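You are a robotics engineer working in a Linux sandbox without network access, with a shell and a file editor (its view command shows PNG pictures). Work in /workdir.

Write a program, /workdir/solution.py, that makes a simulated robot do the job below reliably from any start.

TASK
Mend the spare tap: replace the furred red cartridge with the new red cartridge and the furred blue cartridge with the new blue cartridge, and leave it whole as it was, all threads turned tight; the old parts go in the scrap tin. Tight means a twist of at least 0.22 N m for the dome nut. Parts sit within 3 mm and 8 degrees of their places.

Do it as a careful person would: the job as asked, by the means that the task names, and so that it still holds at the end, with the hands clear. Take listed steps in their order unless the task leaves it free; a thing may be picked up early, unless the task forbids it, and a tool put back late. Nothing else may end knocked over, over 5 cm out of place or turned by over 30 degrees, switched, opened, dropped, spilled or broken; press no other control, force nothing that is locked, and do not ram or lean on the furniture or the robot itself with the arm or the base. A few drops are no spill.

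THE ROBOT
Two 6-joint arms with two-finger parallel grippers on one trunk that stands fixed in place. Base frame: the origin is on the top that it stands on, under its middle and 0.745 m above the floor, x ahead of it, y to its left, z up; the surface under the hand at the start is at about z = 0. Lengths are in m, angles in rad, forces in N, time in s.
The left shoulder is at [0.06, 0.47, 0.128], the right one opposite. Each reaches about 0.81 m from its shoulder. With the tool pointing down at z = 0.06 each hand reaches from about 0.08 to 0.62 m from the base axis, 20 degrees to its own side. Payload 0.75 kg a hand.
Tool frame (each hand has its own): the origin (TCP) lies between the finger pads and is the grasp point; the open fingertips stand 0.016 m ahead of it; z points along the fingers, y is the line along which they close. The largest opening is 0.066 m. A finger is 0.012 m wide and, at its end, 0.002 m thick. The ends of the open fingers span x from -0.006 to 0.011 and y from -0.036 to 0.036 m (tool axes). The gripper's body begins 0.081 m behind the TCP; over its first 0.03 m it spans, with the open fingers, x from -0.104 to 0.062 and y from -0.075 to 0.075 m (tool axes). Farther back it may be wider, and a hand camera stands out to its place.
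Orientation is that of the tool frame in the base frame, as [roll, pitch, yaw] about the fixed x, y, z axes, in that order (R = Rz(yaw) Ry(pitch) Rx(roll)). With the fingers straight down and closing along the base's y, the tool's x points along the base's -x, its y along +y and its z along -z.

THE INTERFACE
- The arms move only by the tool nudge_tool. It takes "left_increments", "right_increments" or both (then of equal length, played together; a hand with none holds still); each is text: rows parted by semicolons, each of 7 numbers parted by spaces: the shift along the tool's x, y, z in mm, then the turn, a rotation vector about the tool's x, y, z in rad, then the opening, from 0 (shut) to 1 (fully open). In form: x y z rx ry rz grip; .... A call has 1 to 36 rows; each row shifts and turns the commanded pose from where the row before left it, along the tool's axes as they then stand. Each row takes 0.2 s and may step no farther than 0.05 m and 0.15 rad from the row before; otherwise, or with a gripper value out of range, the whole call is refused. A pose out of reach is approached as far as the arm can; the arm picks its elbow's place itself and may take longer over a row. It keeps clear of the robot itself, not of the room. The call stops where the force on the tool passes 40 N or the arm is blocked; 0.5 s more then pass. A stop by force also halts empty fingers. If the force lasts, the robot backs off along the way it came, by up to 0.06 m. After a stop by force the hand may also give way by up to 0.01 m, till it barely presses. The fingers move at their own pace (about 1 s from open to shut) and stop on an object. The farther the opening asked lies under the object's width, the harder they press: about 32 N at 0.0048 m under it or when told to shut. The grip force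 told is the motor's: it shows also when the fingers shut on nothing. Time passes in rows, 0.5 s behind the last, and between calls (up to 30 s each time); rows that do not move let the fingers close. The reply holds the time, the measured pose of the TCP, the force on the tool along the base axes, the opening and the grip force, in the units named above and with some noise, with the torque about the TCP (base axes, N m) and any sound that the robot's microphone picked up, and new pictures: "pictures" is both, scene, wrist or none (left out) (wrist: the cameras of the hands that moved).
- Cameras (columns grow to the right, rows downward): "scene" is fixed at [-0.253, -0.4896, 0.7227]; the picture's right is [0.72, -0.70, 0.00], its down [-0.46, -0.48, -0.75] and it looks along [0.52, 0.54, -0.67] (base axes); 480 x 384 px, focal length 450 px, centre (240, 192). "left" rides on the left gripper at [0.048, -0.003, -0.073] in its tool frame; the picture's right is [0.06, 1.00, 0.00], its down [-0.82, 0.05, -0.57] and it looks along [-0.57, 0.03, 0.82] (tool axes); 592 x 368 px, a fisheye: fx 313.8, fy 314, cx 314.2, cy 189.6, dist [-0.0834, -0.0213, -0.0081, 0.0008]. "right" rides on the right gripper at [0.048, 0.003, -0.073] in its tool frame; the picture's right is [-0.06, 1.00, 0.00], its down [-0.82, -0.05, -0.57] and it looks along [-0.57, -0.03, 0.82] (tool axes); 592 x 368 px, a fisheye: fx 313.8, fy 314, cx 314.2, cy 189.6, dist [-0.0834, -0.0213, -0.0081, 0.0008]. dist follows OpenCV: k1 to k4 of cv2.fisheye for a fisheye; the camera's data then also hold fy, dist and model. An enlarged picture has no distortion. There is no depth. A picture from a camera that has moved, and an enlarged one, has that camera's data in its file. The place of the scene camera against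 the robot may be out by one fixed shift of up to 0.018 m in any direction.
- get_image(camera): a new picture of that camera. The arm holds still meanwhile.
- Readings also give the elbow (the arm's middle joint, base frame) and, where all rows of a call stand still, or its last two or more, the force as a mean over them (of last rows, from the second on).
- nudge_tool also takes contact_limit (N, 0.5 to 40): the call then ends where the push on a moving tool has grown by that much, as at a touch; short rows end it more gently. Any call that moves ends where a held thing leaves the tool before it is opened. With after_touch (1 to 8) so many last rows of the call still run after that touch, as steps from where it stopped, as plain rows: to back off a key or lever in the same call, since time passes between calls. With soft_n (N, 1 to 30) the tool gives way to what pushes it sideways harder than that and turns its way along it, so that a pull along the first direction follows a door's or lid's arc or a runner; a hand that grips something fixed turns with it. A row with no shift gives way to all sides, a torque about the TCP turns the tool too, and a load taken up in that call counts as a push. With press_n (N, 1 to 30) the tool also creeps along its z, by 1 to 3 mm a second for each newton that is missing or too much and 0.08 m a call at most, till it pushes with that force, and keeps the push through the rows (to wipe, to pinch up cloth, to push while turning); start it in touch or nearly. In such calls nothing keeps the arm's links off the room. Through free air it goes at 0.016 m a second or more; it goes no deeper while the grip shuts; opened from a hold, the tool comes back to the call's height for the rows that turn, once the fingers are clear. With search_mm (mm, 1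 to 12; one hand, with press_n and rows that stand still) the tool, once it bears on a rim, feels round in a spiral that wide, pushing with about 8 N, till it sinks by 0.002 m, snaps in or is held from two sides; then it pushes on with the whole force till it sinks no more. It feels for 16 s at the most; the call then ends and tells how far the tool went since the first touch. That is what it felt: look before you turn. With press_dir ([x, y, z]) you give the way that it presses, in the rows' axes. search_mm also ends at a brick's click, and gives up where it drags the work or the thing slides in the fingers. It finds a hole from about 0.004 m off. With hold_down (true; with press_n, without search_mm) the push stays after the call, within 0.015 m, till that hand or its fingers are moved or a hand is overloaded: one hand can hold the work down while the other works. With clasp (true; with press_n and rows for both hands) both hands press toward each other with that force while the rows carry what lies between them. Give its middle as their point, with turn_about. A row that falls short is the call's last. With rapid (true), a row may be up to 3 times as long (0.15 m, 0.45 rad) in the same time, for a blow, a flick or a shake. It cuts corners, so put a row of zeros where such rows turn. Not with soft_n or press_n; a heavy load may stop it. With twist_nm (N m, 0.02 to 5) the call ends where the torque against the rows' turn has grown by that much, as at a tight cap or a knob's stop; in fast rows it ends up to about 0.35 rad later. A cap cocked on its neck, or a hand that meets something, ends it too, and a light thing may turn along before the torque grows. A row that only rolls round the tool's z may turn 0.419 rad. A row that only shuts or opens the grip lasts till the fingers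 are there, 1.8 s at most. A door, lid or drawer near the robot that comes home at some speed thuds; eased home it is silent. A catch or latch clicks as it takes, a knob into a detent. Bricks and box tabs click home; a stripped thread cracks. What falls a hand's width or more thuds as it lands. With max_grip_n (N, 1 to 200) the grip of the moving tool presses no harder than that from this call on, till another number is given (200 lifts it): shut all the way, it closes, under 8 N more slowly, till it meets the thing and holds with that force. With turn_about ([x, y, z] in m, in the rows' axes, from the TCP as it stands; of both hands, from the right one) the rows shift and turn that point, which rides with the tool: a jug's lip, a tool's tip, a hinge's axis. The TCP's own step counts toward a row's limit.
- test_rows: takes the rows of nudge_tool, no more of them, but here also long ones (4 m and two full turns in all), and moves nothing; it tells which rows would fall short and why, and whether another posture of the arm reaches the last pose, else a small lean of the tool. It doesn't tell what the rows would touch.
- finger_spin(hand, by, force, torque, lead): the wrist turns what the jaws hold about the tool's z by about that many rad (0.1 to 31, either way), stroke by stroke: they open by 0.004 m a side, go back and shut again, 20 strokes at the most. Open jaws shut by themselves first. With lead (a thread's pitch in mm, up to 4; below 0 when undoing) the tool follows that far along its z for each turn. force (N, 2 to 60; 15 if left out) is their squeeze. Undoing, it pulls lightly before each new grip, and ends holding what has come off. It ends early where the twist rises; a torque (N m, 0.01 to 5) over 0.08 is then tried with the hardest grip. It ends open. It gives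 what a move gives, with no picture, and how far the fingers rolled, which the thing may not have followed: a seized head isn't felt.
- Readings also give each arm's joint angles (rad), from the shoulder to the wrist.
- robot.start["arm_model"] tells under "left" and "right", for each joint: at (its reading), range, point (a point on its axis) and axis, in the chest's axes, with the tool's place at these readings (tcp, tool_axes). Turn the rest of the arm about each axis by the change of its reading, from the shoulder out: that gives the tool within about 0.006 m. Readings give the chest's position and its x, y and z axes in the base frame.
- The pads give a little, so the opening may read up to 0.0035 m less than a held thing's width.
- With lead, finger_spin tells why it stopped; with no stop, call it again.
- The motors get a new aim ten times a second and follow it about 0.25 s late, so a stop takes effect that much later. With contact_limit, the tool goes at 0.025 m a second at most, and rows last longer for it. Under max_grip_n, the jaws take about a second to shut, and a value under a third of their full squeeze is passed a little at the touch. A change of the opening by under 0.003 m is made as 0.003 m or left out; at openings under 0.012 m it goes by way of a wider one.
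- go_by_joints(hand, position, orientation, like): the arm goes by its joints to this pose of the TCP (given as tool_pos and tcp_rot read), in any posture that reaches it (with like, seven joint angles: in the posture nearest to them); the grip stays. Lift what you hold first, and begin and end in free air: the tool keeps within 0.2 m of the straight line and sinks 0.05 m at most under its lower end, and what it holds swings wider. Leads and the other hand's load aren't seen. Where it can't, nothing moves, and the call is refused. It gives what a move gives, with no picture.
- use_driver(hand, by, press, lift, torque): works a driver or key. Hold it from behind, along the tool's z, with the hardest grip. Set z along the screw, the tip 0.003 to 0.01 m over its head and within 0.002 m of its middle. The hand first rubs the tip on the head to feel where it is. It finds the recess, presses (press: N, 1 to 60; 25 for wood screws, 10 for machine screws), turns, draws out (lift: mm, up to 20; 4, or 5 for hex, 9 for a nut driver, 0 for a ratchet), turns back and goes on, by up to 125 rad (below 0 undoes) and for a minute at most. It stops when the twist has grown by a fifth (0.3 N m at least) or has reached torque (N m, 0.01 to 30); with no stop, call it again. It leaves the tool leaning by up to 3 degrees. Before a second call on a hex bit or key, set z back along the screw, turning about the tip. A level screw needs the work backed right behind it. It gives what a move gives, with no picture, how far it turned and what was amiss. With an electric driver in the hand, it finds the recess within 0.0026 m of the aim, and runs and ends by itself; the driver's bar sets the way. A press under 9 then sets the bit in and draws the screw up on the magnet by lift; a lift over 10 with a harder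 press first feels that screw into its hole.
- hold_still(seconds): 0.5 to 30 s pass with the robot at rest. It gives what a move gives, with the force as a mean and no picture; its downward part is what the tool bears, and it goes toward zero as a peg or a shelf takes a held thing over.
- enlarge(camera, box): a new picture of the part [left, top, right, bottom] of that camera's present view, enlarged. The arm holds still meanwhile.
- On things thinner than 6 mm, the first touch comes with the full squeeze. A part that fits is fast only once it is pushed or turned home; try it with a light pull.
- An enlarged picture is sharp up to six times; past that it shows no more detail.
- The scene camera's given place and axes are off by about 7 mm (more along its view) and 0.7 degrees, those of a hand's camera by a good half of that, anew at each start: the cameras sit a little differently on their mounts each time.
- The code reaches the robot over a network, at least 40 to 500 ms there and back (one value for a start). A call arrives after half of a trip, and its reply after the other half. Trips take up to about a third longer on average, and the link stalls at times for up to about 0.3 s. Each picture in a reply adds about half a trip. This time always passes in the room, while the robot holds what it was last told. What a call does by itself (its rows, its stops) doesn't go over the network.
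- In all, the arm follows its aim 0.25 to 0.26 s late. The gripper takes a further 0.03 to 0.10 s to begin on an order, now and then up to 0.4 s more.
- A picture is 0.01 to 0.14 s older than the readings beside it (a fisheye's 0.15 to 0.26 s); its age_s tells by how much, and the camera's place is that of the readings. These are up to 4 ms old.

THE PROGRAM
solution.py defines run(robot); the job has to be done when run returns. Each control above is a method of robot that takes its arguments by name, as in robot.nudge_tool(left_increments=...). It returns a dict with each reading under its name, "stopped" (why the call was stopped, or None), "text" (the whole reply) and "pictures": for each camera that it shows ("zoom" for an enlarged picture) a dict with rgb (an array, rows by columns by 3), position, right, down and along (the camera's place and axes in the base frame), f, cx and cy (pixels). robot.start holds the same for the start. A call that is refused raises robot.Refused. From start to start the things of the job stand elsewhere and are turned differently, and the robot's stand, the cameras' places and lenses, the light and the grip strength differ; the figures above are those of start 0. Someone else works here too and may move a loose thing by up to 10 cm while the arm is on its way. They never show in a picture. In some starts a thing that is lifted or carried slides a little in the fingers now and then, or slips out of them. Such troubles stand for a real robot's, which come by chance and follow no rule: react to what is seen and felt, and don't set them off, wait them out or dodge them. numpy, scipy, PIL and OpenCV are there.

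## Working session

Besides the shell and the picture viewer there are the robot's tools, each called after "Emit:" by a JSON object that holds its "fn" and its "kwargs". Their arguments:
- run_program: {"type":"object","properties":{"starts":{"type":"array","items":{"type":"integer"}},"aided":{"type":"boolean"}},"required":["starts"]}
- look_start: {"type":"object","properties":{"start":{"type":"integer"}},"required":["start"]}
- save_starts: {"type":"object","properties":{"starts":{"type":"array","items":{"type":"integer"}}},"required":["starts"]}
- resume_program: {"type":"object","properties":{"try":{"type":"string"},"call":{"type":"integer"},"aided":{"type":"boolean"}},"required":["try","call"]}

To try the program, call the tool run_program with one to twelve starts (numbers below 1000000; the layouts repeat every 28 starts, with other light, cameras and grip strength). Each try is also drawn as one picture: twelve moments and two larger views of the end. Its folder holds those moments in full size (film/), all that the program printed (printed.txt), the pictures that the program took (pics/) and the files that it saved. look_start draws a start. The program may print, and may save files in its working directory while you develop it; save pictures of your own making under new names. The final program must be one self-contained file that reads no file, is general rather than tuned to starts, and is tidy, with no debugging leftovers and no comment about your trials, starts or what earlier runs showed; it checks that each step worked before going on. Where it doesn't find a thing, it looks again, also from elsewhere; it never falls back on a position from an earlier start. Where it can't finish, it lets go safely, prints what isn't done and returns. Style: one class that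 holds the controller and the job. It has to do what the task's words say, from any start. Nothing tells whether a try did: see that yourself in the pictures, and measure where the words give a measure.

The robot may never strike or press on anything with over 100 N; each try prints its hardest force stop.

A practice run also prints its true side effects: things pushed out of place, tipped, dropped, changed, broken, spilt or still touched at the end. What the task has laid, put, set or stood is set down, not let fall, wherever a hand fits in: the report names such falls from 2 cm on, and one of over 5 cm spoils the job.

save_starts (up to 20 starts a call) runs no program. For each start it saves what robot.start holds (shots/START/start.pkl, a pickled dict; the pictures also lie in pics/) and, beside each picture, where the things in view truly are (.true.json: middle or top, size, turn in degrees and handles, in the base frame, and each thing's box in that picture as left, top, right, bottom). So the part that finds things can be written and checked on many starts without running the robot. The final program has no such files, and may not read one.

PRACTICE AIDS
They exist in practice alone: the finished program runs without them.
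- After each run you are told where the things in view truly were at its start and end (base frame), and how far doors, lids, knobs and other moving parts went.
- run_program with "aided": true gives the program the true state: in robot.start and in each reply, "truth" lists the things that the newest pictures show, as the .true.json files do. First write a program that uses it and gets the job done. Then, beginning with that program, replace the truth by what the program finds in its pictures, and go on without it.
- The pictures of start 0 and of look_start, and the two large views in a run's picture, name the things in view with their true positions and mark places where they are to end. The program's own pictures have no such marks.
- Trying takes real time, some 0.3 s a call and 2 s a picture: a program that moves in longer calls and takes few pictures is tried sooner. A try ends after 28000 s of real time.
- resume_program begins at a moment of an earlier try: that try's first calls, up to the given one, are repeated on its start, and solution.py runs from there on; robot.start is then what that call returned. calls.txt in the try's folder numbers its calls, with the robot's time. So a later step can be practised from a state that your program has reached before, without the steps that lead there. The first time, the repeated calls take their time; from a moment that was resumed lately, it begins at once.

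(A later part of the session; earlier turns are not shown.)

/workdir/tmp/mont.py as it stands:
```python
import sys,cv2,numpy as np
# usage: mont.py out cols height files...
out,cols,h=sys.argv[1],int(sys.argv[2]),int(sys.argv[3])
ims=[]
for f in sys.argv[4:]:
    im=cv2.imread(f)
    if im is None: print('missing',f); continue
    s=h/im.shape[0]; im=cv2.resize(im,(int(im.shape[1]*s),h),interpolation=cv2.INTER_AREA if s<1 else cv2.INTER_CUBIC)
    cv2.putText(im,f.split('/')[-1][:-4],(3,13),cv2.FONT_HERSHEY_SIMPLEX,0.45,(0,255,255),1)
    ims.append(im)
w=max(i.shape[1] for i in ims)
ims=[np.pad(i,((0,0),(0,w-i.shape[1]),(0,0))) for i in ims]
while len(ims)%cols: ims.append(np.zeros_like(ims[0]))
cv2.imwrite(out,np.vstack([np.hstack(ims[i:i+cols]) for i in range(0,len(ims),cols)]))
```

Emit:
{"fn": "run_program", "kwargs": {"starts": [0,3,5,7], "aided": true}}

```text
start 0: the program ran to its end; ended at 149 s after 180 calls; force stops 0; side effects: none; picture: runs/006_start0/film.png
truly, at the start (base frame, m): new red cartridge middle [0.13, -0.271, 0.04], turned -118.0 degrees; new blue cartridge middle [0.403, -0.045, 0.025], turned -142.0 degrees; dome nut middle [0.26, 0.04, 0.086], turned -90.0 degrees; hot tap head middle [0.26, 0.04, 0.123], turned -90.0 degrees; dome nut middle [0.26, -0.14, 0.086], turned -90.0 degrees; cold tap head middle [0.26, -0.14, 0.123], turned -90.0 degrees; scrap top [0.26, 0.178, 0.013], turned -90.0 degrees; spare tap middle [0.219, -0.05, 0.079], turned -90.0 degrees; scrap tin middle [0.26, 0.178, 0.021], turned -90.0 degrees; spare tap leaflet middle [0.512, 0.008, 0.133], turned -90.0 degrees; green work board middle [0.23, -0.05, 0.005], turned -90.0 degrees
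truly, at the end (base frame, m): new red cartridge middle [0.13, -0.271, 0.04], turned -118.0 degrees; new blue cartridge middle [0.403, -0.045, 0.025], turned -142.0 degrees; dome nut middle [0.26, 0.04, 0.086], turned -90.0 degrees; hot tap head middle [0.26, 0.04, 0.123], turned -90.0 degrees; dome nut middle [0.26, -0.14, 0.086], turned -90.0 degrees; cold tap head middle [0.26, -0.14, 0.123], turned -90.0 degrees; scrap top [0.26, 0.178, 0.013], turned -90.0 degrees; scrap tin middle [0.26, 0.178, 0.021], turned -90.0 degrees; spare tap middle [0.219, -0.05, 0.079], turned -90.0 degrees; green work board middle [0.23, -0.05, 0.005], turned -90.0 degrees
-0.3   0.6 -89.8] F=[-4.0, 7.8, -3.8] M=[0.1, 0.1, -0.03] gap=0.0659 gf=0.1 stop=None
v7             t=113.1 p=[260.7  38.6 200. ] e=[  0.   -0.2 -44.8] F=[4.2, -10.2, 5.5] M=[0.25, 0.17, -0.01] gap=0.0659 gf=0.0 stop=None
v8             t=115.9 p=[259.9  39.8 196.4] e=[0.3 0.1 0.2] F=[3.5, -8.2, 0.7] M=[-0.25, -0.08, -0.02] gap=0.0659 gf=0.1 stop=None
v9             t=118.9 p=[260.5  41.2 197.3] e=[ 0.6 -0.1 45.3] F=[-0.3, 2.2, -7.0] M=[-0.15, -0.02, -0.05] gap=0.0659 gf=0.0 stop=None
v10            t=121.8 p=[259.9  39.3 201.9] e=[-0.2  0.4 90.1] F=[3.0, -6.0, -2.1] M=[-0.13, -0.15, -0.03] gap=0.0659 gf=0.0 stop=None
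v11            t=124.6 p=[259.5  40.  202.8] e=[-0.3  0.  45.1] F=[5.2, -11.7, 4.8] M=[0.13, 0.12, 0.05] gap=0.0659 gf=0.0 stop=None
v12            t=127.4 p=[259.6  39.7 202.3] e=[-0.3 -0.2 -0.3] F=[0.7, -2.2, 1.6] M=[-0.08, -0.1, 0.01] gap=0.0659 gf=0.0 stop=None
v13            t=128.3 p=[268.7  42.8 202.7] e=[-0.4 -0.1  0.1] F=[-9.3, 16.3, -7.4] M=[-0.23, -0.19, 0.02] gap=0.0659 gf=0.0 stop=None
v14            t=129.1 p=[263.7  40.9 202.3] e=[-0.1 -0.1 -0. ] F=[-5.1, 11.1, -3.9] M=[-0.3, -0.07, -0.03] gap=0.0659 gf=0.1 stop=None
v15            t=130.2 p=[251.2  37.9 194.2] e=[0.7 0.2 0. ] F=[1.6, -1.6, 0.1] M=[-0.13, -0.11, -0.03] gap=0.0659 gf=0.2 stop=None
v16            t=131.0 p=[256.3  40.9 194.6] e=[0.7 0.5 0.1] F=[-4.2, 6.2, -6.6] M=[-0.1, -0.05, 0.02] gap=0.0659 gf=0.1 stop=None
v17            t=131.9 p=[260.4  46.1 196.1] e=[0.2 0.3 0. ] F=[7.7, -18.9, 5.0] M=[0.24, 0.19, 0.02] gap=0.0659 gf=0.0 stop=None
v18            t=132.7 p=[261.2  45.1 204.2] e=[-0.4  0.   0. ] F=[-2.9, 8.1, -8.1] M=[-0.31, -0.08, -0.05] gap=0.0659 gf=0.2 stop=None
v19            t=133.6 p=[260.7  31.6 209.3] e=[-1.4 -0.5 -0. ] F=[-7.3, 16.7, -8.1] M=[-0.3, -0.06, -0.06] gap=0.0659 gf=0.0 stop=None
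v20            t=134.4 p=[259.3  35.8 200.8] e=[0.1 0.  0.1] F=[3.5, -7.6, 5.3] M=[0.25, 0.13, -0.02] gap=0.0659 gf=0.1 stop=None
v21            t=136.2 p=[260.   40.3 162.5] e=[ 1.   0.2 -0.3] F=[4.1, -7.9, -1.8] M=[-0.19, -0.03, -0.03] gap=0.0659 gf=0.1 stop=None
v22            t=138.4 p=[260.  140.3 174.4] e=[-0.7 -0.3 -0. ] F=[4.3, -8.8, 1.7] M=[-0.23, -0.03, 0.05] gap=0.0659 gf=0.1 stop=None
v23            t=142.4 p=[260.1 141.7 174. ] e=[  0.3  -0.3 -90.2] F=[-2.6, 6.0, 0.4] M=[0.21, 0.21, 0.05] gap=0.0659 gf=0.0 stop=None
v24            t=144.5 p=[260.4 159.8 109.2] e=[  0.2  -0.1 -90.2] F=[0.3, -2.4, 4.8] M=[0.23, 0.17, 0.01] gap=0.0659 gf=0.0 stop=None

start 3: the program ran to its end; ended at 150 s after 180 calls; force stops 0; side effects: none; picture: runs/006_start3/film.png
truly, at the start (base frame, m): new red cartridge middle [0.227, -0.203, 0.04], turned -132.0 degrees; new blue cartridge middle [0.395, -0.22, 0.04], turned -164.0 degrees; dome nut middle [0.31, 0.09, 0.086], turned -90.0 degrees; hot tap head middle [0.31, 0.09, 0.123], turned -90.0 degrees; dome nut middle [0.31, -0.09, 0.086], turned -90.0 degrees; cold tap head middle [0.31, -0.09, 0.123], turned -90.0 degrees; scrap top [0.31, 0.228, 0.013], turned -90.0 degrees; spare tap middle [0.269, 0.0, 0.079], turned -90.0 degrees; scrap tin middle [0.31, 0.228, 0.021], turned -90.0 degrees; green work board middle [0.28, 0.0, 0.005], turned -90.0 degrees; spare tap leaflet middle [0.549, 0.104, 0.133], turned -91.0 degrees
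truly, at the end (base frame, m): new red cartridge middle [0.227, -0.203, 0.04], turned -132.0 degrees; new blue cartridge middle [0.395, -0.22, 0.04], turned -164.0 degrees; dome nut middle [0.31, 0.09, 0.086], turned -90.0 degrees; hot tap head middle [0.31, 0.09, 0.123], turned -90.0 degrees; dome nut middle [0.31, -0.09, 0.086], turned -90.0 degrees; cold tap head middle [0.31, -0.09, 0.123], turned -90.0 degrees; scrap top [0.31, 0.228, 0.013], turned -90.0 degrees; scrap tin middle [0.31, 0.228, 0.021], turned -90.0 degrees; spare tap leaflet middle [0.549, 0.104, 0.133], turned -91.0 degrees; spare tap middle [0.269, 0.0, 0.079], turned -90.0 degrees
0.   -0.1 -89.8] F=[-7.0, 10.0, -4.6] M=[-0.3, -0.13, -0.03] gap=0.0654 gf=0.1 stop=None
v7             t=113.9 p=[309.9  90.2 198.5] e=[  0.2   0.3 -44.9] F=[-7.7, 12.3, -5.1] M=[0.06, 0.15, -0.06] gap=0.0654 gf=0.1 stop=None
v8             t=116.7 p=[311.4  89.3 199.9] e=[-0.1  0.1  0.1] F=[3.3, -6.3, 4.8] M=[-0.02, 0.1, -0.06] gap=0.0654 gf=0.0 stop=None
v9             t=119.5 p=[309.4  89.9 196. ] e=[ 0.4 -0.1 45.1] F=[-0.5, -1.8, -2.5] M=[-0.23, -0.27, -0.02] gap=0.0654 gf=0.1 stop=None
v10            t=122.5 p=[310.4  90.3 198.7] e=[ 0.4 -0.2 90. ] F=[-2.6, 4.3, -6.7] M=[-0.1, -0.17, -0.04] gap=0.0654 gf=0.2 stop=None
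v11            t=125.3 p=[310.3  89.4 199.5] e=[-0.1  0.  44.9] F=[11.1, -15.9, 4.0] M=[0.11, 0.23, 0.05] gap=0.0654 gf=0.0 stop=None
v12            t=128.1 p=[309.6  89.4 199.9] e=[-0.  -0.1 -0.2] F=[7.5, -12.8, 1.9] M=[0.0, 0.14, 0.08] gap=0.0654 gf=0.0 stop=None
v13            t=129.0 p=[317.3  91.9 205.2] e=[-0.6 -0.6 -0.3] F=[-5.0, 6.5, -7.8] M=[-0.35, -0.18, 0.0] gap=0.0654 gf=0.1 stop=None
v14            t=129.9 p=[314.2  90.7 204.7] e=[-0.6 -0.2 -0.3] F=[4.0, -4.5, 1.9] M=[-0.16, -0.13, -0.01] gap=0.0654 gf=0.1 stop=None
v15            t=130.8 p=[300.8  89.5 192.3] e=[1.1 0.9 0.1] F=[9.3, -15.2, 5.5] M=[0.24, 0.26, -0.02] gap=0.0654 gf=0.1 stop=None
v16            t=131.6 p=[303.7  90.6 194.4] e=[0.9 0.4 0.1] F=[1.0, -1.0, -4.9] M=[0.22, 0.26, 0.03] gap=0.0654 gf=0.1 stop=None
v17            t=132.5 p=[313.3  97.4 204.8] e=[-0.3 -0.4  0.1] F=[7.4, -11.9, 2.7] M=[0.3, 0.13, 0.07] gap=0.0654 gf=0.1 stop=None
v18            t=133.3 p=[310.8  93.9 204.8] e=[-0.8 -0.5  0. ] F=[3.2, -2.6, 0.1] M=[0.34, 0.1, -0.02] gap=0.0654 gf=0.2 stop=None
v19            t=134.2 p=[307.1  80.4 209.3] e=[-1.  -0.6 -0. ] F=[-8.3, 14.0, -6.9] M=[-0.32, -0.12, -0.05] gap=0.0654 gf=0.0 stop=None
v20            t=135.0 p=[310.7  87.  201.4] e=[ 0.2  0.1 -0. ] F=[2.9, -5.3, 6.0] M=[0.29, 0.13, 0.02] gap=0.0654 gf=0.0 stop=None
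v21            t=136.8 p=[310.8  90.4 161.5] e=[0.6 0.5 0. ] F=[6.2, -10.3, -0.4] M=[0.08, -0.07, 0.03] gap=0.0654 gf=0.0 stop=None
v22            t=139.1 p=[310.1 190.4 170.6] e=[-0.2 -0.1 -0.1] F=[8.1, -9.1, 1.4] M=[0.09, -0.01, -0.06] gap=0.0654 gf=0.1 stop=None
v23            t=143.2 p=[309.2 191.2 171. ] e=[ -0.1   0.1 -90.2] F=[-1.0, 1.1, -6.9] M=[-0.2, -0.29, 0.01] gap=0.0654 gf=0.1 stop=None
v24            t=145.2 p=[310.8 209.1 114.3] e=[  0.7  -0.7 -90.2] F=[0.3, -2.2, 5.6] M=[0.27, 0.22, -0.04] gap=0.0654 gf=0.0 stop=None

start 5: the program ran to its end; ended at 165 s after 180 calls; force stops 0; side effects: none; picture: runs/006_start5/film.png
truly, at the start (base frame, m): new red cartridge middle [0.272, -0.22, 0.04], turned 152.0 degrees; new blue cartridge middle [0.464, -0.135, 0.04], turned 99.0 degrees; dome nut middle [0.36, 0.04, 0.086], turned -90.0 degrees; hot tap head middle [0.36, 0.04, 0.123], turned -90.0 degrees; dome nut middle [0.36, -0.14, 0.086], turned -90.0 degrees; cold tap head middle [0.36, -0.14, 0.123], turned -90.0 degrees; scrap top [0.36, 0.178, 0.013], turned -90.0 degrees; spare tap middle [0.319, -0.05, 0.079], turned -90.0 degrees; scrap tin middle [0.36, 0.178, 0.021], turned -90.0 degrees; green work board middle [0.33, -0.05, 0.005], turned -90.0 degrees; spare tap leaflet middle [0.632, -0.092, 0.133], turned -87.0 degrees
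truly, at the end (base frame, m): new red cartridge middle [0.272, -0.22, 0.04], turned 152.0 degrees; new blue cartridge middle [0.464, -0.135, 0.04], turned 99.0 degrees; dome nut middle [0.36, 0.04, 0.086], turned -90.0 degrees; hot tap head middle [0.36, 0.04, 0.123], turned -90.0 degrees; dome nut middle [0.36, -0.14, 0.086], turned -90.0 degrees; cold tap head middle [0.36, -0.14, 0.123], turned -90.0 degrees; furred red cartridge middle [0.358, 0.04, 0.094], turned -90.0 degrees; scrap top [0.36, 0.178, 0.013], turned -90.0 degrees; scrap tin middle [0.36, 0.178, 0.021], turned -90.0 degrees; spare tap middle [0.319, -0.05, 0.079], turned -90.0 degrees; green work board middle [0.33, -0.05, 0.005], turned -90.0 degrees
] F=[12.1, -14.7, 7.7] M=[0.16, 0.2, -0.05] gap=0.0657 gf=0.0 stop=None
v7             t=124.7 p=[359.6  40.6 202.9] e=[ -0.2  -0.3 -44.9] F=[-7.3, 10.2, -4.2] M=[-0.17, -0.21, -0.02] gap=0.0657 gf=0.0 stop=None
v8             t=127.8 p=[358.5  39.9 201.6] e=[-0.2  0.   0.1] F=[-7.8, 9.2, -2.4] M=[-0.02, -0.13, 0.03] gap=0.0657 gf=0.0 stop=None
v9             t=130.8 p=[360.   39.  199.2] e=[ 0.2 -0.1 45. ] F=[-13.0, 19.5, -9.0] M=[-0.26, -0.07, -0.07] gap=0.0657 gf=0.0 stop=None
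v10            t=133.8 p=[361.   40.9 193.6] e=[ 0.6 -0.6 90.4] F=[1.2, -0.2, -2.6] M=[0.1, -0.01, 0.05] gap=0.0657 gf=0.1 stop=None
v11            t=136.9 p=[359.9  39.6 199.6] e=[ 0.3 -0.1 45.1] F=[-1.4, 2.0, -6.3] M=[-0.15, -0.19, 0.07] gap=0.0657 gf=0.1 stop=None
v12            t=139.9 p=[359.4  39.5 201.5] e=[-0.5 -0.3 -0.3] F=[15.0, -20.7, 7.7] M=[0.26, 0.16, 0.03] gap=0.0657 gf=0.1 stop=None
v13            t=140.9 p=[366.3  41.6 216.5] e=[-1.3 -1.  -0.4] F=[-12.0, 18.7, -9.7] M=[-0.21, -0.07, 0.0] gap=0.0657 gf=0.0 stop=None
v14            t=141.9 p=[364.8  40.8 200.8] e=[-0.1 -0.1  0.1] F=[5.7, -8.1, 5.6] M=[0.19, 0.17, -0.01] gap=0.0657 gf=0.0 stop=None
v15            t=142.9 p=[350.4  38.4 181.6] e=[1.5 1.2 0.2] F=[15.1, -21.2, 6.6] M=[0.24, 0.03, 0.03] gap=0.0657 gf=0.1 stop=None
v16            t=144.0 p=[355.9  40.7 198.8] e=[0.2 0.3 0.1] F=[-1.8, 1.3, -6.8] M=[-0.22, -0.07, 0.01] gap=0.0657 gf=0.0 stop=None
v17            t=145.0 p=[360.4  48.3 201.9] e=[-0.2 -0.4 -0.4] F=[14.2, -20.8, 6.4] M=[0.15, 0.18, 0.0] gap=0.0657 gf=0.1 stop=None
v18            t=146.1 p=[361.2  44.7 216.9] e=[-1.3 -1.1  0.3] F=[-11.8, 18.1, -9.2] M=[-0.17, -0.22, -0.01] gap=0.0657 gf=0.0 stop=None
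v19            t=147.5 p=[360.7  28.6 200.5] e=[-0.2  0.1  0. ] F=[-13.5, 17.8, -8.5] M=[-0.24, -0.06, -0.02] gap=0.0657 gf=0.1 stop=None
v20            t=148.5 p=[359.1  36.  182.5] e=[1.5 1.2 0. ] F=[14.3, -22.2, 6.8] M=[0.1, 0.19, 0.02] gap=0.0657 gf=0.1 stop=None
v21            t=150.3 p=[360.8  41.7 169.1] e=[-0.1 -0.4  0.1] F=[14.1, -19.6, 5.3] M=[0.15, 0.18, -0.01] gap=0.0657 gf=0.1 stop=None
v22            t=153.0 p=[359.8 140.9 172.2] e=[-0.5 -0.3 -0.2] F=[3.3, -5.2, -1.3] M=[-0.09, -0.11, -0.02] gap=0.0657 gf=0.1 stop=None
v23            t=157.2 p=[359.9 140.5 175. ] e=[  0.2  -0.6 -89.9] F=[-6.8, 7.8, -1.9] M=[0.11, 0.18, 0.02] gap=0.0657 gf=0.1 stop=None
v24            t=159.5 p=[360.8 160.2 107.3] e=[  0.2   0.1 -90.2] F=[2.5, -3.6, 5.0] M=[0.16, 0.24, 0.04] gap=0.0657 gf=0.1 stop=None

start 7: the program ran to its end; ended at 199 s after 180 calls; force stops 0; side effects: none; picture: runs/006_start7/film.png
truly, at the start (base frame, m): new red cartridge middle [0.256, -0.179, 0.04], turned -167.0 degrees; new blue cartridge middle [0.458, -0.057, 0.04], turned -128.0 degrees; dome nut middle [0.36, 0.09, 0.086], turned -90.0 degrees; hot tap head middle [0.36, 0.09, 0.123], turned -90.0 degrees; dome nut middle [0.36, -0.09, 0.086], turned -90.0 degrees; cold tap head middle [0.36, -0.09, 0.123], turned -90.0 degrees; scrap top [0.36, 0.228, 0.013], turned -90.0 degrees; spare tap middle [0.319, 0.0, 0.079], turned -90.0 degrees; green work board middle [0.33, 0.0, 0.005], turned -90.0 degrees; scrap tin middle [0.36, 0.228, 0.021], turned -90.0 degrees; spare tap leaflet middle [0.64, 0.01, 0.133], turned -86.0 degrees
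truly, at the end (base frame, m): new red cartridge middle [0.256, -0.179, 0.04], turned -167.0 degrees; new blue cartridge middle [0.458, -0.057, 0.04], turned -128.0 degrees; dome nut middle [0.36, 0.09, 0.086], turned -90.0 degrees; hot tap head middle [0.36, 0.09, 0.123], turned -90.0 degrees; dome nut middle [0.36, -0.09, 0.086], turned -90.0 degrees; cold tap head middle [0.36, -0.09, 0.123], turned -90.0 degrees; scrap top [0.36, 0.228, 0.013], turned -90.0 degrees; scrap tin middle [0.36, 0.228, 0.021], turned -90.0 degrees
-89.9] F=[4.1, -5.0, 7.6] M=[0.34, 0.13, -0.03] gap=0.0655 gf=0.1 stop=None
v7             t=150.8 p=[360.4  90.2 196. ] e=[  0.2   0.5 -44.6] F=[-2.1, 3.9, -1.3] M=[-0.07, 0.03, -0.03] gap=0.0655 gf=0.0 stop=None
v8             t=154.2 p=[360.7  88.7 198.6] e=[-0.   0.1  0. ] F=[6.3, -10.2, 5.9] M=[0.28, 0.25, 0.02] gap=0.0655 gf=0.1 stop=None
v9             t=157.8 p=[360.   90.4 195.7] e=[ 0.6 -0.2 45.4] F=[4.0, -3.1, -4.6] M=[-0.31, -0.25, -0.04] gap=0.0655 gf=0.1 stop=None
v10            t=161.2 p=[359.7  89.8 200.4] e=[-0.   0.2 90.2] F=[10.2, -14.1, 3.6] M=[0.26, 0.24, -0.05] gap=0.0655 gf=0.0 stop=None
v11            t=164.8 p=[360.3  88.6 201.8] e=[-0.5  0.1 44.8] F=[6.8, -9.5, 2.0] M=[0.01, -0.09, 0.02] gap=0.0655 gf=0.0 stop=None
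v12            t=168.5 p=[359.7  90.4 200.6] e=[-0.2  0.  -0.3] F=[3.0, -4.2, 1.0] M=[0.04, 0.13, 0.05] gap=0.0655 gf=0.1 stop=None
v13            t=169.9 p=[367.6  91.8 207.6] e=[-0.8 -0.6  0. ] F=[-13.5, 16.4, -9.4] M=[-0.34, -0.18, 0.0] gap=0.0655 gf=0.0 stop=None
v14            t=171.3 p=[363.3  90.  202.6] e=[-0.1 -0.5 -0.1] F=[3.8, -5.2, 5.6] M=[0.14, 0.09, -0.03] gap=0.0655 gf=0.0 stop=None
v15            t=172.7 p=[352.1  88.7 186.6] e=[ 1.5  0.9 -0. ] F=[12.4, -15.4, 6.8] M=[0.34, 0.15, 0.01] gap=0.0655 gf=0.1 stop=None
v16            t=174.1 p=[356.4  90.1 191.2] e=[0.9 0.7 0.1] F=[-1.0, 2.0, -7.4] M=[-0.23, -0.21, 0.02] gap=0.0655 gf=0.1 stop=None
v17            t=175.6 p=[361.   98.5 206.6] e=[-0.9 -0.3  0.1] F=[12.6, -16.8, 6.4] M=[0.28, 0.14, 0.04] gap=0.0655 gf=0.0 stop=None
v18            t=176.9 p=[358.9  94.3 210.1] e=[-1.2 -0.7  0. ] F=[-10.0, 12.7, -9.1] M=[-0.32, -0.18, -0.03] gap=0.0655 gf=0.0 stop=None
v19            t=178.3 p=[360.7  81.1 203.3] e=[-0.  -0.4 -0. ] F=[-12.4, 17.3, -9.9] M=[-0.29, -0.17, 0.0] gap=0.0655 gf=0.1 stop=None
v20            t=179.7 p=[360.9  85.6 192.1] e=[ 1.1  0.6 -0. ] F=[10.4, -13.6, 7.1] M=[0.37, 0.13, 0.06] gap=0.0655 gf=0.1 stop=None
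v21            t=182.1 p=[360.2  90.2 169.5] e=[-0.4 -0.1  0. ] F=[12.4, -16.9, 4.9] M=[0.32, 0.11, 0.0] gap=0.0655 gf=0.1 stop=None
v22            t=185.2 p=[359.8 191.1 170.5] e=[-0.3  0.  -0.3] F=[10.7, -10.4, 3.6] M=[0.17, 0.36, 0.04] gap=0.0655 gf=0.1 stop=None
v23            t=190.1 p=[359.7 191.9 169.2] e=[  0.3   0.2 -90. ] F=[-0.5, 1.1, -4.0] M=[-0.23, -0.32, -0.02] gap=0.0655 gf=0.0 stop=None
v24            t=192.9 p=[360.3 209.6 115.3] e=[  0.4  -0.4 -90.2] F=[3.4, -2.2, 6.0] M=[0.15, 0.27, 0.0] gap=0.0655 gf=0.0 stop=None
```

```bash
cd /workdir/runs/006_start0; python3 /workdir/tmp/mont.py /workdir/tmp/m.png 4 480 fz_right_1.png fz_right_0.6.png fz_right_0.3.png fz_right_0.0.png fz_left_1.png fz_left_0.6.png fz_left_0.3.png fz_left_0.0.png; grep gap\  printed.txt | cut -c1-160; grep '^gap' printed.txt | cut -c1-160
```

```text
gap            t=9.1 p=[ 300.5 -420.5  118.9] e=[ 0.4 -0.2 -0.4] F=[0.5, -1.8, 5.3] M=[0.0, 0.35, 0.01] gap=0.0659 gf=0.0 stop=None
gap            t=11.3 p=[ 300.3 -420.2  117.7] e=[ 0.1  0.2 -0.4] F=[-4.6, -2.2, 0.4] M=[0.16, -0.25, -0.02] gap=0.04 gf=0.0 stop=None
gap            t=13.9 p=[ 300.3 -420.2  117.7] e=[ 0.1  0.2 -0.4] F=[-2.9, -1.2, 2.7] M=[0.01, 0.0, 0.01] gap=0.0198 gf=0.1 stop=None
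gap            t=16.0 p=[ 300.3 -420.2  117.7] e=[ 0.1  0.2 -0.4] F=[-1.3, -1.2, 3.5] M=[-0.02, 0.0, 0.02] gap=0.0 gf=25.5 stop=None
gap            t=80.7 p=[300.4 422.  118.9] e=[ 0.   0.1 -0.1] F=[0.3, -0.7, 4.4] M=[-0.04, 0.15, 0.0] gap=0.0659 gf=0.0 stop=None
gap            t=83.0 p=[300.8 422.3 118. ] e=[ 0.3 -0.1 -0.1] F=[3.1, 0.7, 5.1] M=[-0.01, 0.27, 0.01] gap=0.04 gf=0.1 stop=None
gap            t=85.3 p=[300.8 422.3 118. ] e=[ 0.3 -0.1 -0.1] F=[-0.1, -0.9, 3.5] M=[0.01, 0.01, -0.01] gap=0.0198 gf=0.1 stop=None
gap            t=87.5 p=[300.8 422.3 118. ] e=[ 0.3 -0.1 -0.1] F=[0.2, 0.2, 3.5] M=[-0.01, 0.04, 0.03] gap=0.0 gf=25.4 stop=None
gap            t=9.1 p=[ 300.5 -420.5  118.9] e=[ 0.4 -0.2 -0.4] F=[0.5, -1.8, 5.3] M=[0.0, 0.35, 0.01] gap=0.0659 gf=0.0 stop=None
gap            t=11.3 p=[ 300.3 -420.2  117.7] e=[ 0.1  0.2 -0.4] F=[-4.6, -2.2, 0.4] M=[0.16, -0.25, -0.02] gap=0.04 gf=0.0 stop=None
gap            t=13.9 p=[ 300.3 -420.2  117.7] e=[ 0.1  0.2 -0.4] F=[-2.9, -1.2, 2.7] M=[0.01, 0.0, 0.01] gap=0.0198 gf=0.1 stop=None
gap            t=16.0 p=[ 300.3 -420.2  117.7] e=[ 0.1  0.2 -0.4] F=[-1.3, -1.2, 3.5] M=[-0.02, 0.0, 0.02] gap=0.0 gf=25.5 stop=None
gap            t=80.7 p=[300.4 422.  118.9] e=[ 0.   0.1 -0.1] F=[0.3, -0.7, 4.4] M=[-0.04, 0.15, 0.0] gap=0.0659 gf=0.0 stop=None
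gap            t=83.0 p=[300.8 422.3 118. ] e=[ 0.3 -0.1 -0.1] F=[3.1, 0.7, 5.1] M=[-0.01, 0.27, 0.01] gap=0.04 gf=0.1 stop=None
gap            t=85.3 p=[300.8 422.3 118. ] e=[ 0.3 -0.1 -0.1] F=[-0.1, -0.9, 3.5] M=[0.01, 0.01, -0.01] gap=0.0198 gf=0.1 stop=None
gap            t=87.5 p=[300.8 422.3 118. ] e=[ 0.3 -0.1 -0.1] F=[0.2, 0.2, 3.5] M=[-0.01, 0.04, 0.03] gap=0.0 gf=25.4 stop=None
```

View /workdir/tmp/m.png

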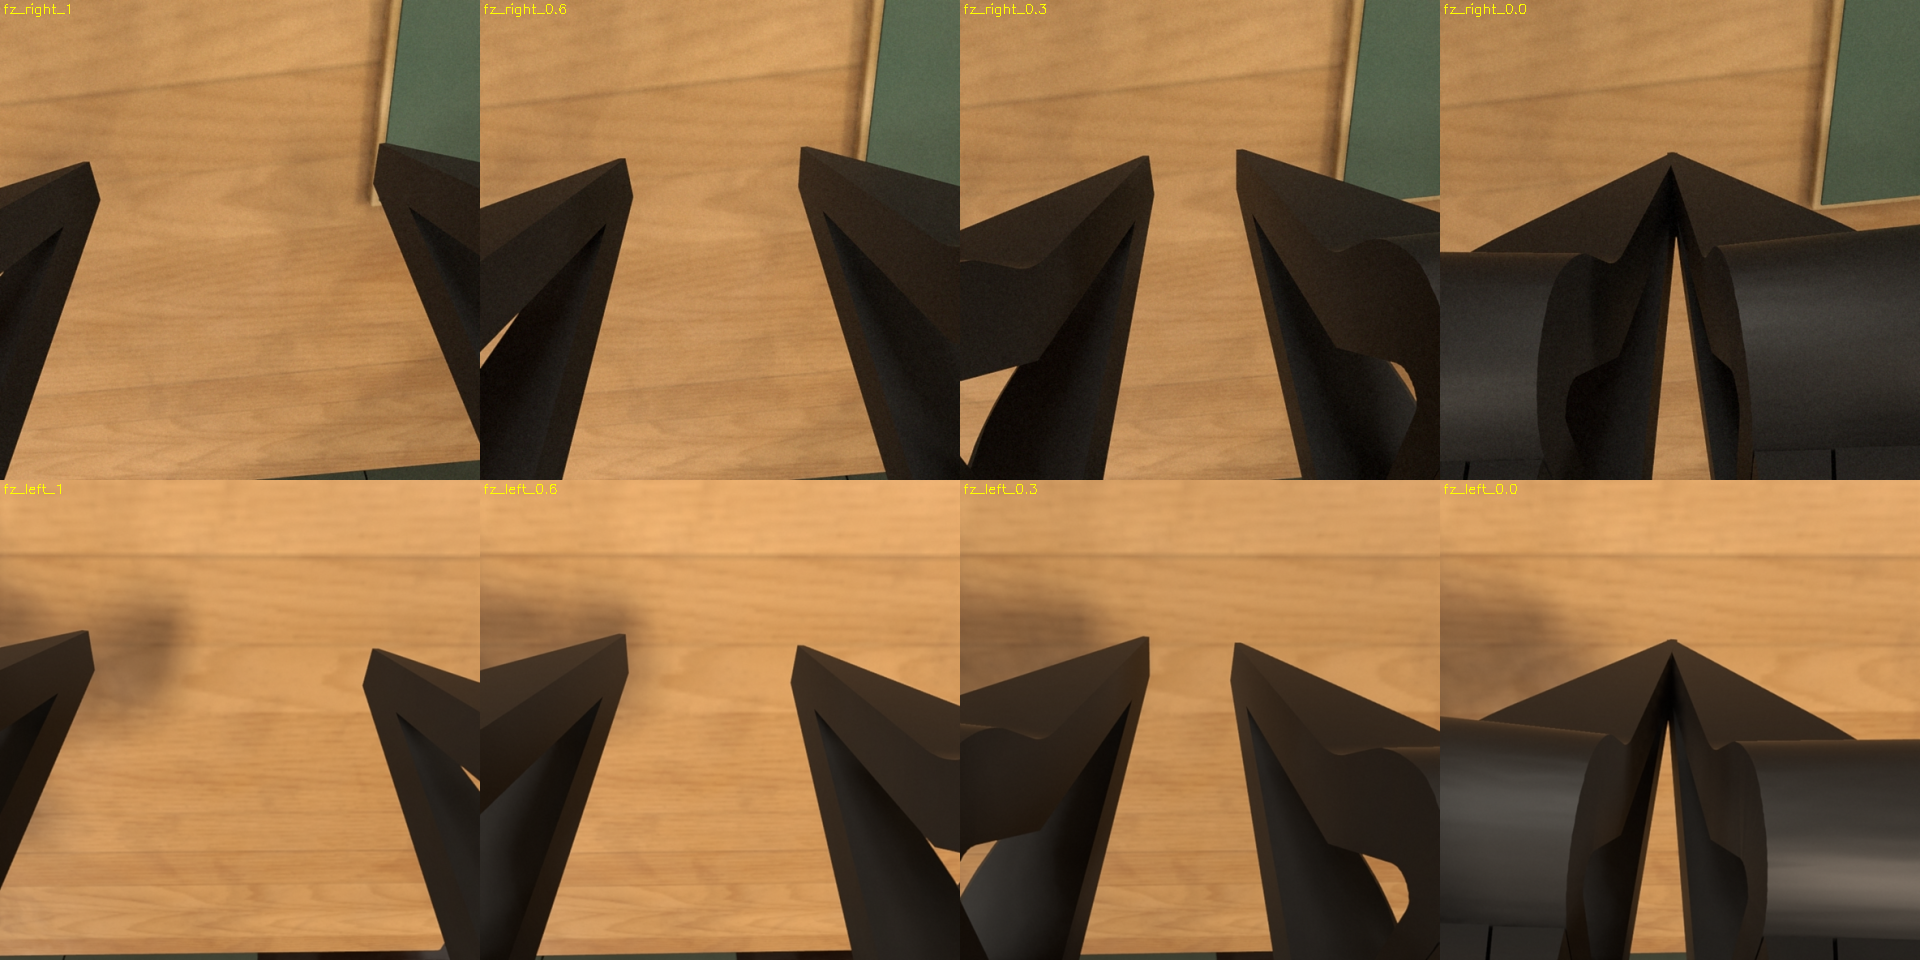

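```bash
cd /workdir; cat > tmp/fing.py <<'E'
import pickle,cv2,numpy as np
from scipy.spatial.transform import Rotation as Rot
from scipy.optimize import least_squares
from scipy.ndimage import map_coordinates
np.set_printoptions(precision=4, suppress=True, linewidth=200)
def fitline(g,a,b,lo,hi):
    a=np.array(a,float);b=np.array(b,float);t=(b-a)/np.linalg.norm(b-a);n=np.array([-t[1],t[0]])
    P=a+np.linspace(lo,hi,25)[:,None]*(b-a)
    s=np.arange(-6,6.01,.25)
    Q=P[:,None]+s[None,:,None]*n
    v=map_coordinates(g,[Q[...,1],Q[...,0]],order=1,mode='nearest')
    d=np.abs(np.gradient(v,axis=1)); d=np.maximum(d-0.3*d.max(1,keepdims=True),0)
    o=(d*s).sum(1)/d.sum(1)
    return P+o[:,None]*n
obs=[];cams=[]
for s in (0,3,5,7):
  for h in ('right','left'):
    ci=len(cams); nom=[]
    for g in (1,0.6,0.3):
        D=pickle.load(open(f'runs/006_start{s}/fz_{h}_{g}.pkl','rb'));p=D['pic'];r=D['read']
        R=Rot.from_euler('xyz',r[h+'_tcp_rot']).as_matrix()
        nom.append((R.T@(p['position']-r[h+'_tool_pos']),R.T@np.c_[p['right'],p['down'],p['along']]))
        gap=r[h+'_finger_gap']
        G=cv2.GaussianBlur(p['rgb'][...,0].astype(np.float32),(0,0),1)
        m=(G<0.5*np.median(G[:120])).astype(np.uint8); m[520:]=0; m[:120]=0
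        m=cv2.morphologyEx(m,cv2.MORPH_OPEN,np.ones((3,3)))
        for side in (-1,1):
            mm=m.copy()
            if side<0: mm[:,296:]=0
            else: mm[:,:296]=0
            cs=max(cv2.findContours(mm,cv2.RETR_EXTERNAL,cv2.CHAIN_APPROX_NONE)[0],key=cv2.contourArea)[:,0].astype(float)
            A=cs[np.argmax(-side*cs[:,0]*0.8-cs[:,1])]
            c2=cs[(cs[:,1]>A[1]+20)&(cs[:,1]<A[1]+90)]
            B=c2[np.argmax(-side*c2[:,0]+0.1*c2[:,1]*(1 if g>0.5 else 1.2))]
            c3=cs[np.abs(cs[:,1]-480)<2]; C=c3[np.argmax(-side*c3[:,0])]
            c4=cs[np.abs(cs[:,0]-(A[0]+side*85))<2]; E=c4[np.argmin(c4[:,1])]
            for k,(a,b,lo,hi) in enumerate(((A,E,.2,1),(A,B,.15,.8),(B,C,.08,1))):
                P=fitline(G,a,b,lo,hi)
                ray=np.c_[(P[:,0]-p['cx'])/p['f'],(P[:,1]-p['cy'])/p['f'],np.ones(len(P))]
                obs.append((ci,side,gap,k,ray/np.linalg.norm(ray,axis=1,keepdims=True)))
    cams.append((np.mean([n[0] for n in nom],0),Rot.from_matrix([n[1] for n in nom]).mean().as_matrix()))
    print(s,h,cams[-1][0],cams[-1][1].T.ravel(),p['f'],p['cx'],p['cy'])
def res(v,full=False):
    A=np.array([v[0],v[1],v[2]]);B=np.array([v[3],v[4],v[5]])
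    E=np.array([v[6],v[7],-.01]);C=np.array([v[8],v[9],-.03])
    L=[(A,E),(A,B),(B,C)];out=[]
    for ci,side,gap,k,ray in obs:
        d=v[10+6*ci:16+6*ci];c=cams[ci][0]+d[:3];R=Rot.from_rotvec(d[3:]).as_matrix()@cams[ci][1]
        a,b=[(q+[0,gap/2,0])*[1,side,1] for q in L[k]]
        n=np.cross(a-c,b-c);n/=np.linalg.norm(n)
        out.append(ray@R.T@n*600)
    if full: return out
    d=v[10:].reshape(-1,6)
    return np.concatenate(out+[(d/[.0025,.0025,.0025,.004,.004,.004]).ravel(),[(v[2]-.016)/.001,(v[5]-.016)/.001]])
v=np.r_[.006,0,.016,-.006,0,.016,.012,.015,-.01,.002,np.zeros(6*len(cams))]
f=least_squares(res,v,loss='soft_l1',x_scale=.001)
print(f.x[:10]*1000);d=f.x[10:].reshape(-1,6);print(np.c_[d[:,:3]*1000,np.degrees(d[:,3:])])
o=res(f.x,True)
for k in range(3): print(k,np.round([np.sqrt(np.mean(a**2)) for a,b in zip(o,obs) if b[3]==k],1))
pickle.dump((cams,f.x),open('tmp/fing.pkl','wb'))
E
python3 tmp/fing.py
```

```text
0 right [ 0.0473  0.0025 -0.0741] [-0.061   0.9981 -0.0013 -0.8168 -0.0507 -0.5747 -0.5737 -0.034   0.8184] 508.9 293.8 307.7
0 left [ 0.0476 -0.0032 -0.0754] [ 0.0586  0.9983 -0.0007 -0.8173  0.0475 -0.5742 -0.5732  0.0342  0.8187] 508.9 293.8 307.7
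3 right [ 0.0472  0.0025 -0.0743] [-0.0582  0.9983  0.0005 -0.8159 -0.0473 -0.5762 -0.5752 -0.034   0.8173] 508.9 293.8 307.7
3 left [ 0.0476 -0.0032 -0.0752] [ 0.0611  0.9981  0.0004 -0.8158  0.0502 -0.5761 -0.575   0.0349  0.8174] 508.9 293.8 307.7Traceback (most recent call last):
  File "/workdir/tmp/fing.py", line 36, in <module>
    c4=cs[np.abs(cs[:,0]-(A[0]+side*85))<2]; E=c4[np.argmin(c4[:,1])]
                                                  ~~~~~~~~~^^^^^^^^^
    return _wrapfunc(a, 'argmin', axis=axis, out=out, **kwds)
    return bound(*args, **kwds)
ValueError: attempt to get argmin of an empty sequence
```

```bash
cd /workdir; sed -i 's/side\*85/side*60/' tmp/fing.py; python3 tmp/fing.py 2>&1 | tail -22
```

```text
0 left [ 0.0476 -0.0032 -0.0754] [ 0.0586  0.9983 -0.0007 -0.8173  0.0475 -0.5742 -0.5732  0.0342  0.8187] 508.9 293.8 307.7
3 right [ 0.0472  0.0025 -0.0743] [-0.0582  0.9983  0.0005 -0.8159 -0.0473 -0.5762 -0.5752 -0.034   0.8173] 508.9 293.8 307.7
3 left [ 0.0476 -0.0032 -0.0752] [ 0.0611  0.9981  0.0004 -0.8158  0.0502 -0.5761 -0.575   0.0349  0.8174] 508.9 293.8 307.7
5 right [ 0.0473  0.0026 -0.074 ] [-0.0596  0.9982 -0.0006 -0.8161 -0.0491 -0.5758 -0.5748 -0.0338  0.8176] 508.9 293.8 307.7
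5 left [ 0.0476 -0.0034 -0.0753] [ 0.0595  0.9982 -0.0011 -0.816   0.048  -0.5761 -0.575   0.0351  0.8174] 508.9 293.8 307.7
7 right [ 0.0474  0.0025 -0.0741] [-0.0602  0.9982 -0.0015 -0.8172 -0.0501 -0.5742 -0.5732 -0.0333  0.8187] 508.9 293.8 307.7
7 left [ 0.0475 -0.003  -0.0752] [ 0.0599  0.9982 -0.0014 -0.8169  0.0482 -0.5748 -0.5737  0.0355  0.8183] 508.9 293.8 307.7
[  9.6512   0.0409  15.4717  -0.5164  -0.1906  15.4716  13.4956  14.7855 -17.9447   4.6837]
[[-1.6805  2.4595  1.483   0.6692 -0.8005  0.6993]
 [-0.8367  1.8252  0.7132 -0.121   0.0943 -0.4576]
 [ 4.2044 -0.6862 -1.4227  0.3722  0.2906  0.6295]
 [ 5.2049 -1.3785 -6.6053 -0.6726 -0.3107  0.3224]
 [-4.0914  5.2457  7.3365  1.0394 -0.1977  0.8084]
 [ 2.7411  0.469   5.3224 -0.5074  0.2818 -0.3496]
 [ 0.0327  1.936   0.85   -0.155  -0.042   0.6046]
 [-3.1589  1.6762  3.4223  0.2068  0.3301 -0.255 ]]
0 [ 0.3 60.4  0.4  0.7  0.4  0.2  0.1  0.2  0.2  0.3  0.7  0.3  0.2  0.   0.1  0.4  0.6  0.5  0.1  0.2  0.5  0.1  0.5  0.5  0.4 73.3  0.3  1.   0.5  0.1  0.1  0.2  0.4  0.2  0.7  0.4  0.2  0.1  0.2
  0.3  0.3  0.7  0.2  0.2  0.3  0.3  0.6  0.3]
1 [ 0.4  4.   0.6  0.9  0.5  0.3  0.1  0.3  0.2  0.4  0.7  0.4  0.3  0.2  0.3  0.3  0.5  0.2  0.1  0.2  0.3  0.4  0.1  0.5  0.5 26.7  0.6  1.7  0.5  0.8  0.1  0.3  0.1  0.3  0.1  0.4  0.3  0.1  0.3
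  0.1  0.4  0.3  0.2  0.3  0.1  0.3  0.4  0.3]
2 [ 0.6  0.8  0.2  0.7  0.3  0.7  0.3  0.3  0.3  0.2  0.5  0.5  0.3  0.3  0.4  0.2  0.3  0.4 15.5  0.4  0.5  0.4  0.2  0.4  0.6  5.7  0.2  1.   0.6  0.6  0.3  0.4  0.1  0.1  0.2  0.1  0.2  0.3  0.1
  0.2  0.2  0.2  0.3  0.3  0.1  0.   0.3  0.2]
```

```bash
cd /workdir; cat > dev/vis.py <<'E'
import pickle,cv2,numpy as np
from scipy.spatial.transform import Rotation as Rot
from scipy.optimize import least_squares
from scipy.ndimage import map_coordinates
np.set_printoptions(precision=4, suppress=True, linewidth=200)
def rm(v): return Rot.from_rotvec(v).as_matrix()
def rv(R): return Rot.from_matrix(R).as_rotvec()
def campose(p):
    return Rot.from_matrix(np.c_[p['right'],p['down'],p['along']]).as_matrix(),np.array(p['position'])
def proj(p,Q):
    if 'dist' in p:
        r=np.hypot(Q[...,0],Q[...,1])+1e-12; th=np.arctan2(r,Q[...,2]); k=p['dist']; t=np.minimum(th,1.3)**2
        s=th*(1+t*(k[0]+t*(k[1]+t*(k[2]+t*k[3]))))/r
        return np.stack([p['f']*s*Q[...,0]+p['cx'],p['fy']*s*Q[...,1]+p['cy']],-1)
    return np.stack([p['f']*Q[...,0]/Q[...,2]+p['cx'],p['f']*Q[...,1]/Q[...,2]+p['cy']],-1)
def rays(p,uv):
    uv=np.asarray(uv,float); x=(uv[...,0]-p['cx'])/p['f']; y=(uv[...,1]-p['cy'])/p.get('fy',p['f'])
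    if 'dist' not in p:
        d=np.stack([x,y,np.ones_like(x)],-1); return d/np.linalg.norm(d,axis=-1,keepdims=True)
    r=np.hypot(x,y)+1e-12; k=p['dist']; T=np.linspace(0,1.3,400); t=T*T
    th=np.interp(r,T*(1+t*(k[0]+t*(k[1]+t*(k[2]+t*k[3])))),T)
    return np.stack([np.sin(th)*x/r,np.sin(th)*y/r,np.cos(th)],-1)
def load(f): return pickle.load(open(f,'rb'))
def draw(im,p,R,c,P,col,s=1):
    uv=proj(p,(P-c)@R)
    for u in uv:
        if np.all(np.abs(u)<5000): cv2.circle(im,(int(round((u[0]+.5)*s-.5)),int(round((u[1]+.5)*s-.5))),1,col,-1)
def seg(a,b,n=40): return np.linspace(a,b,n)
def rect(x0,x1,y0,y1,z,n=40): return np.vstack([seg([x0,y0,z],[x1,y0,z],n),seg([x1,y0,z],[x1,y1,z],n),seg([x1,y1,z],[x0,y1,z],n),seg([x0,y1,z],[x0,y0,z],n)])
E
cat > tmp/b.py <<'E'
exec(open('dev/vis.py').read())
ims=[]
for s,o in ((0,[.26,-.05,0]),(5,[.36,-.05,0])):
  for n in ('right_00','right_21','left_04'):
    D=load(f'runs/006_start{s}/v_{n}.pkl');p=D['pic'];R,c=campose(p)
    im=cv2.resize(p['rgb'][:,:,::-1],None,fx=1.1,fy=1.1)
    draw(im,p,R,c,rect(-.06,.06,-.135,.135,.03)+o,(0,255,255),1.1)
    draw(im,p,R,c,rect(-.17,.11,-.3,.3,.009)+o,(255,0,255),1.1)
    draw(im,p,R,c,np.array([[0,.09,.139],[0,-.09,.139]])+o,(255,255,255),1.1)
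    ims.append(im)
cv2.imwrite('tmp/m.png',np.vstack([np.hstack(ims[:3]),np.hstack(ims[3:])]))
E
python3 tmp/b.py
```

```text
(no output)
```

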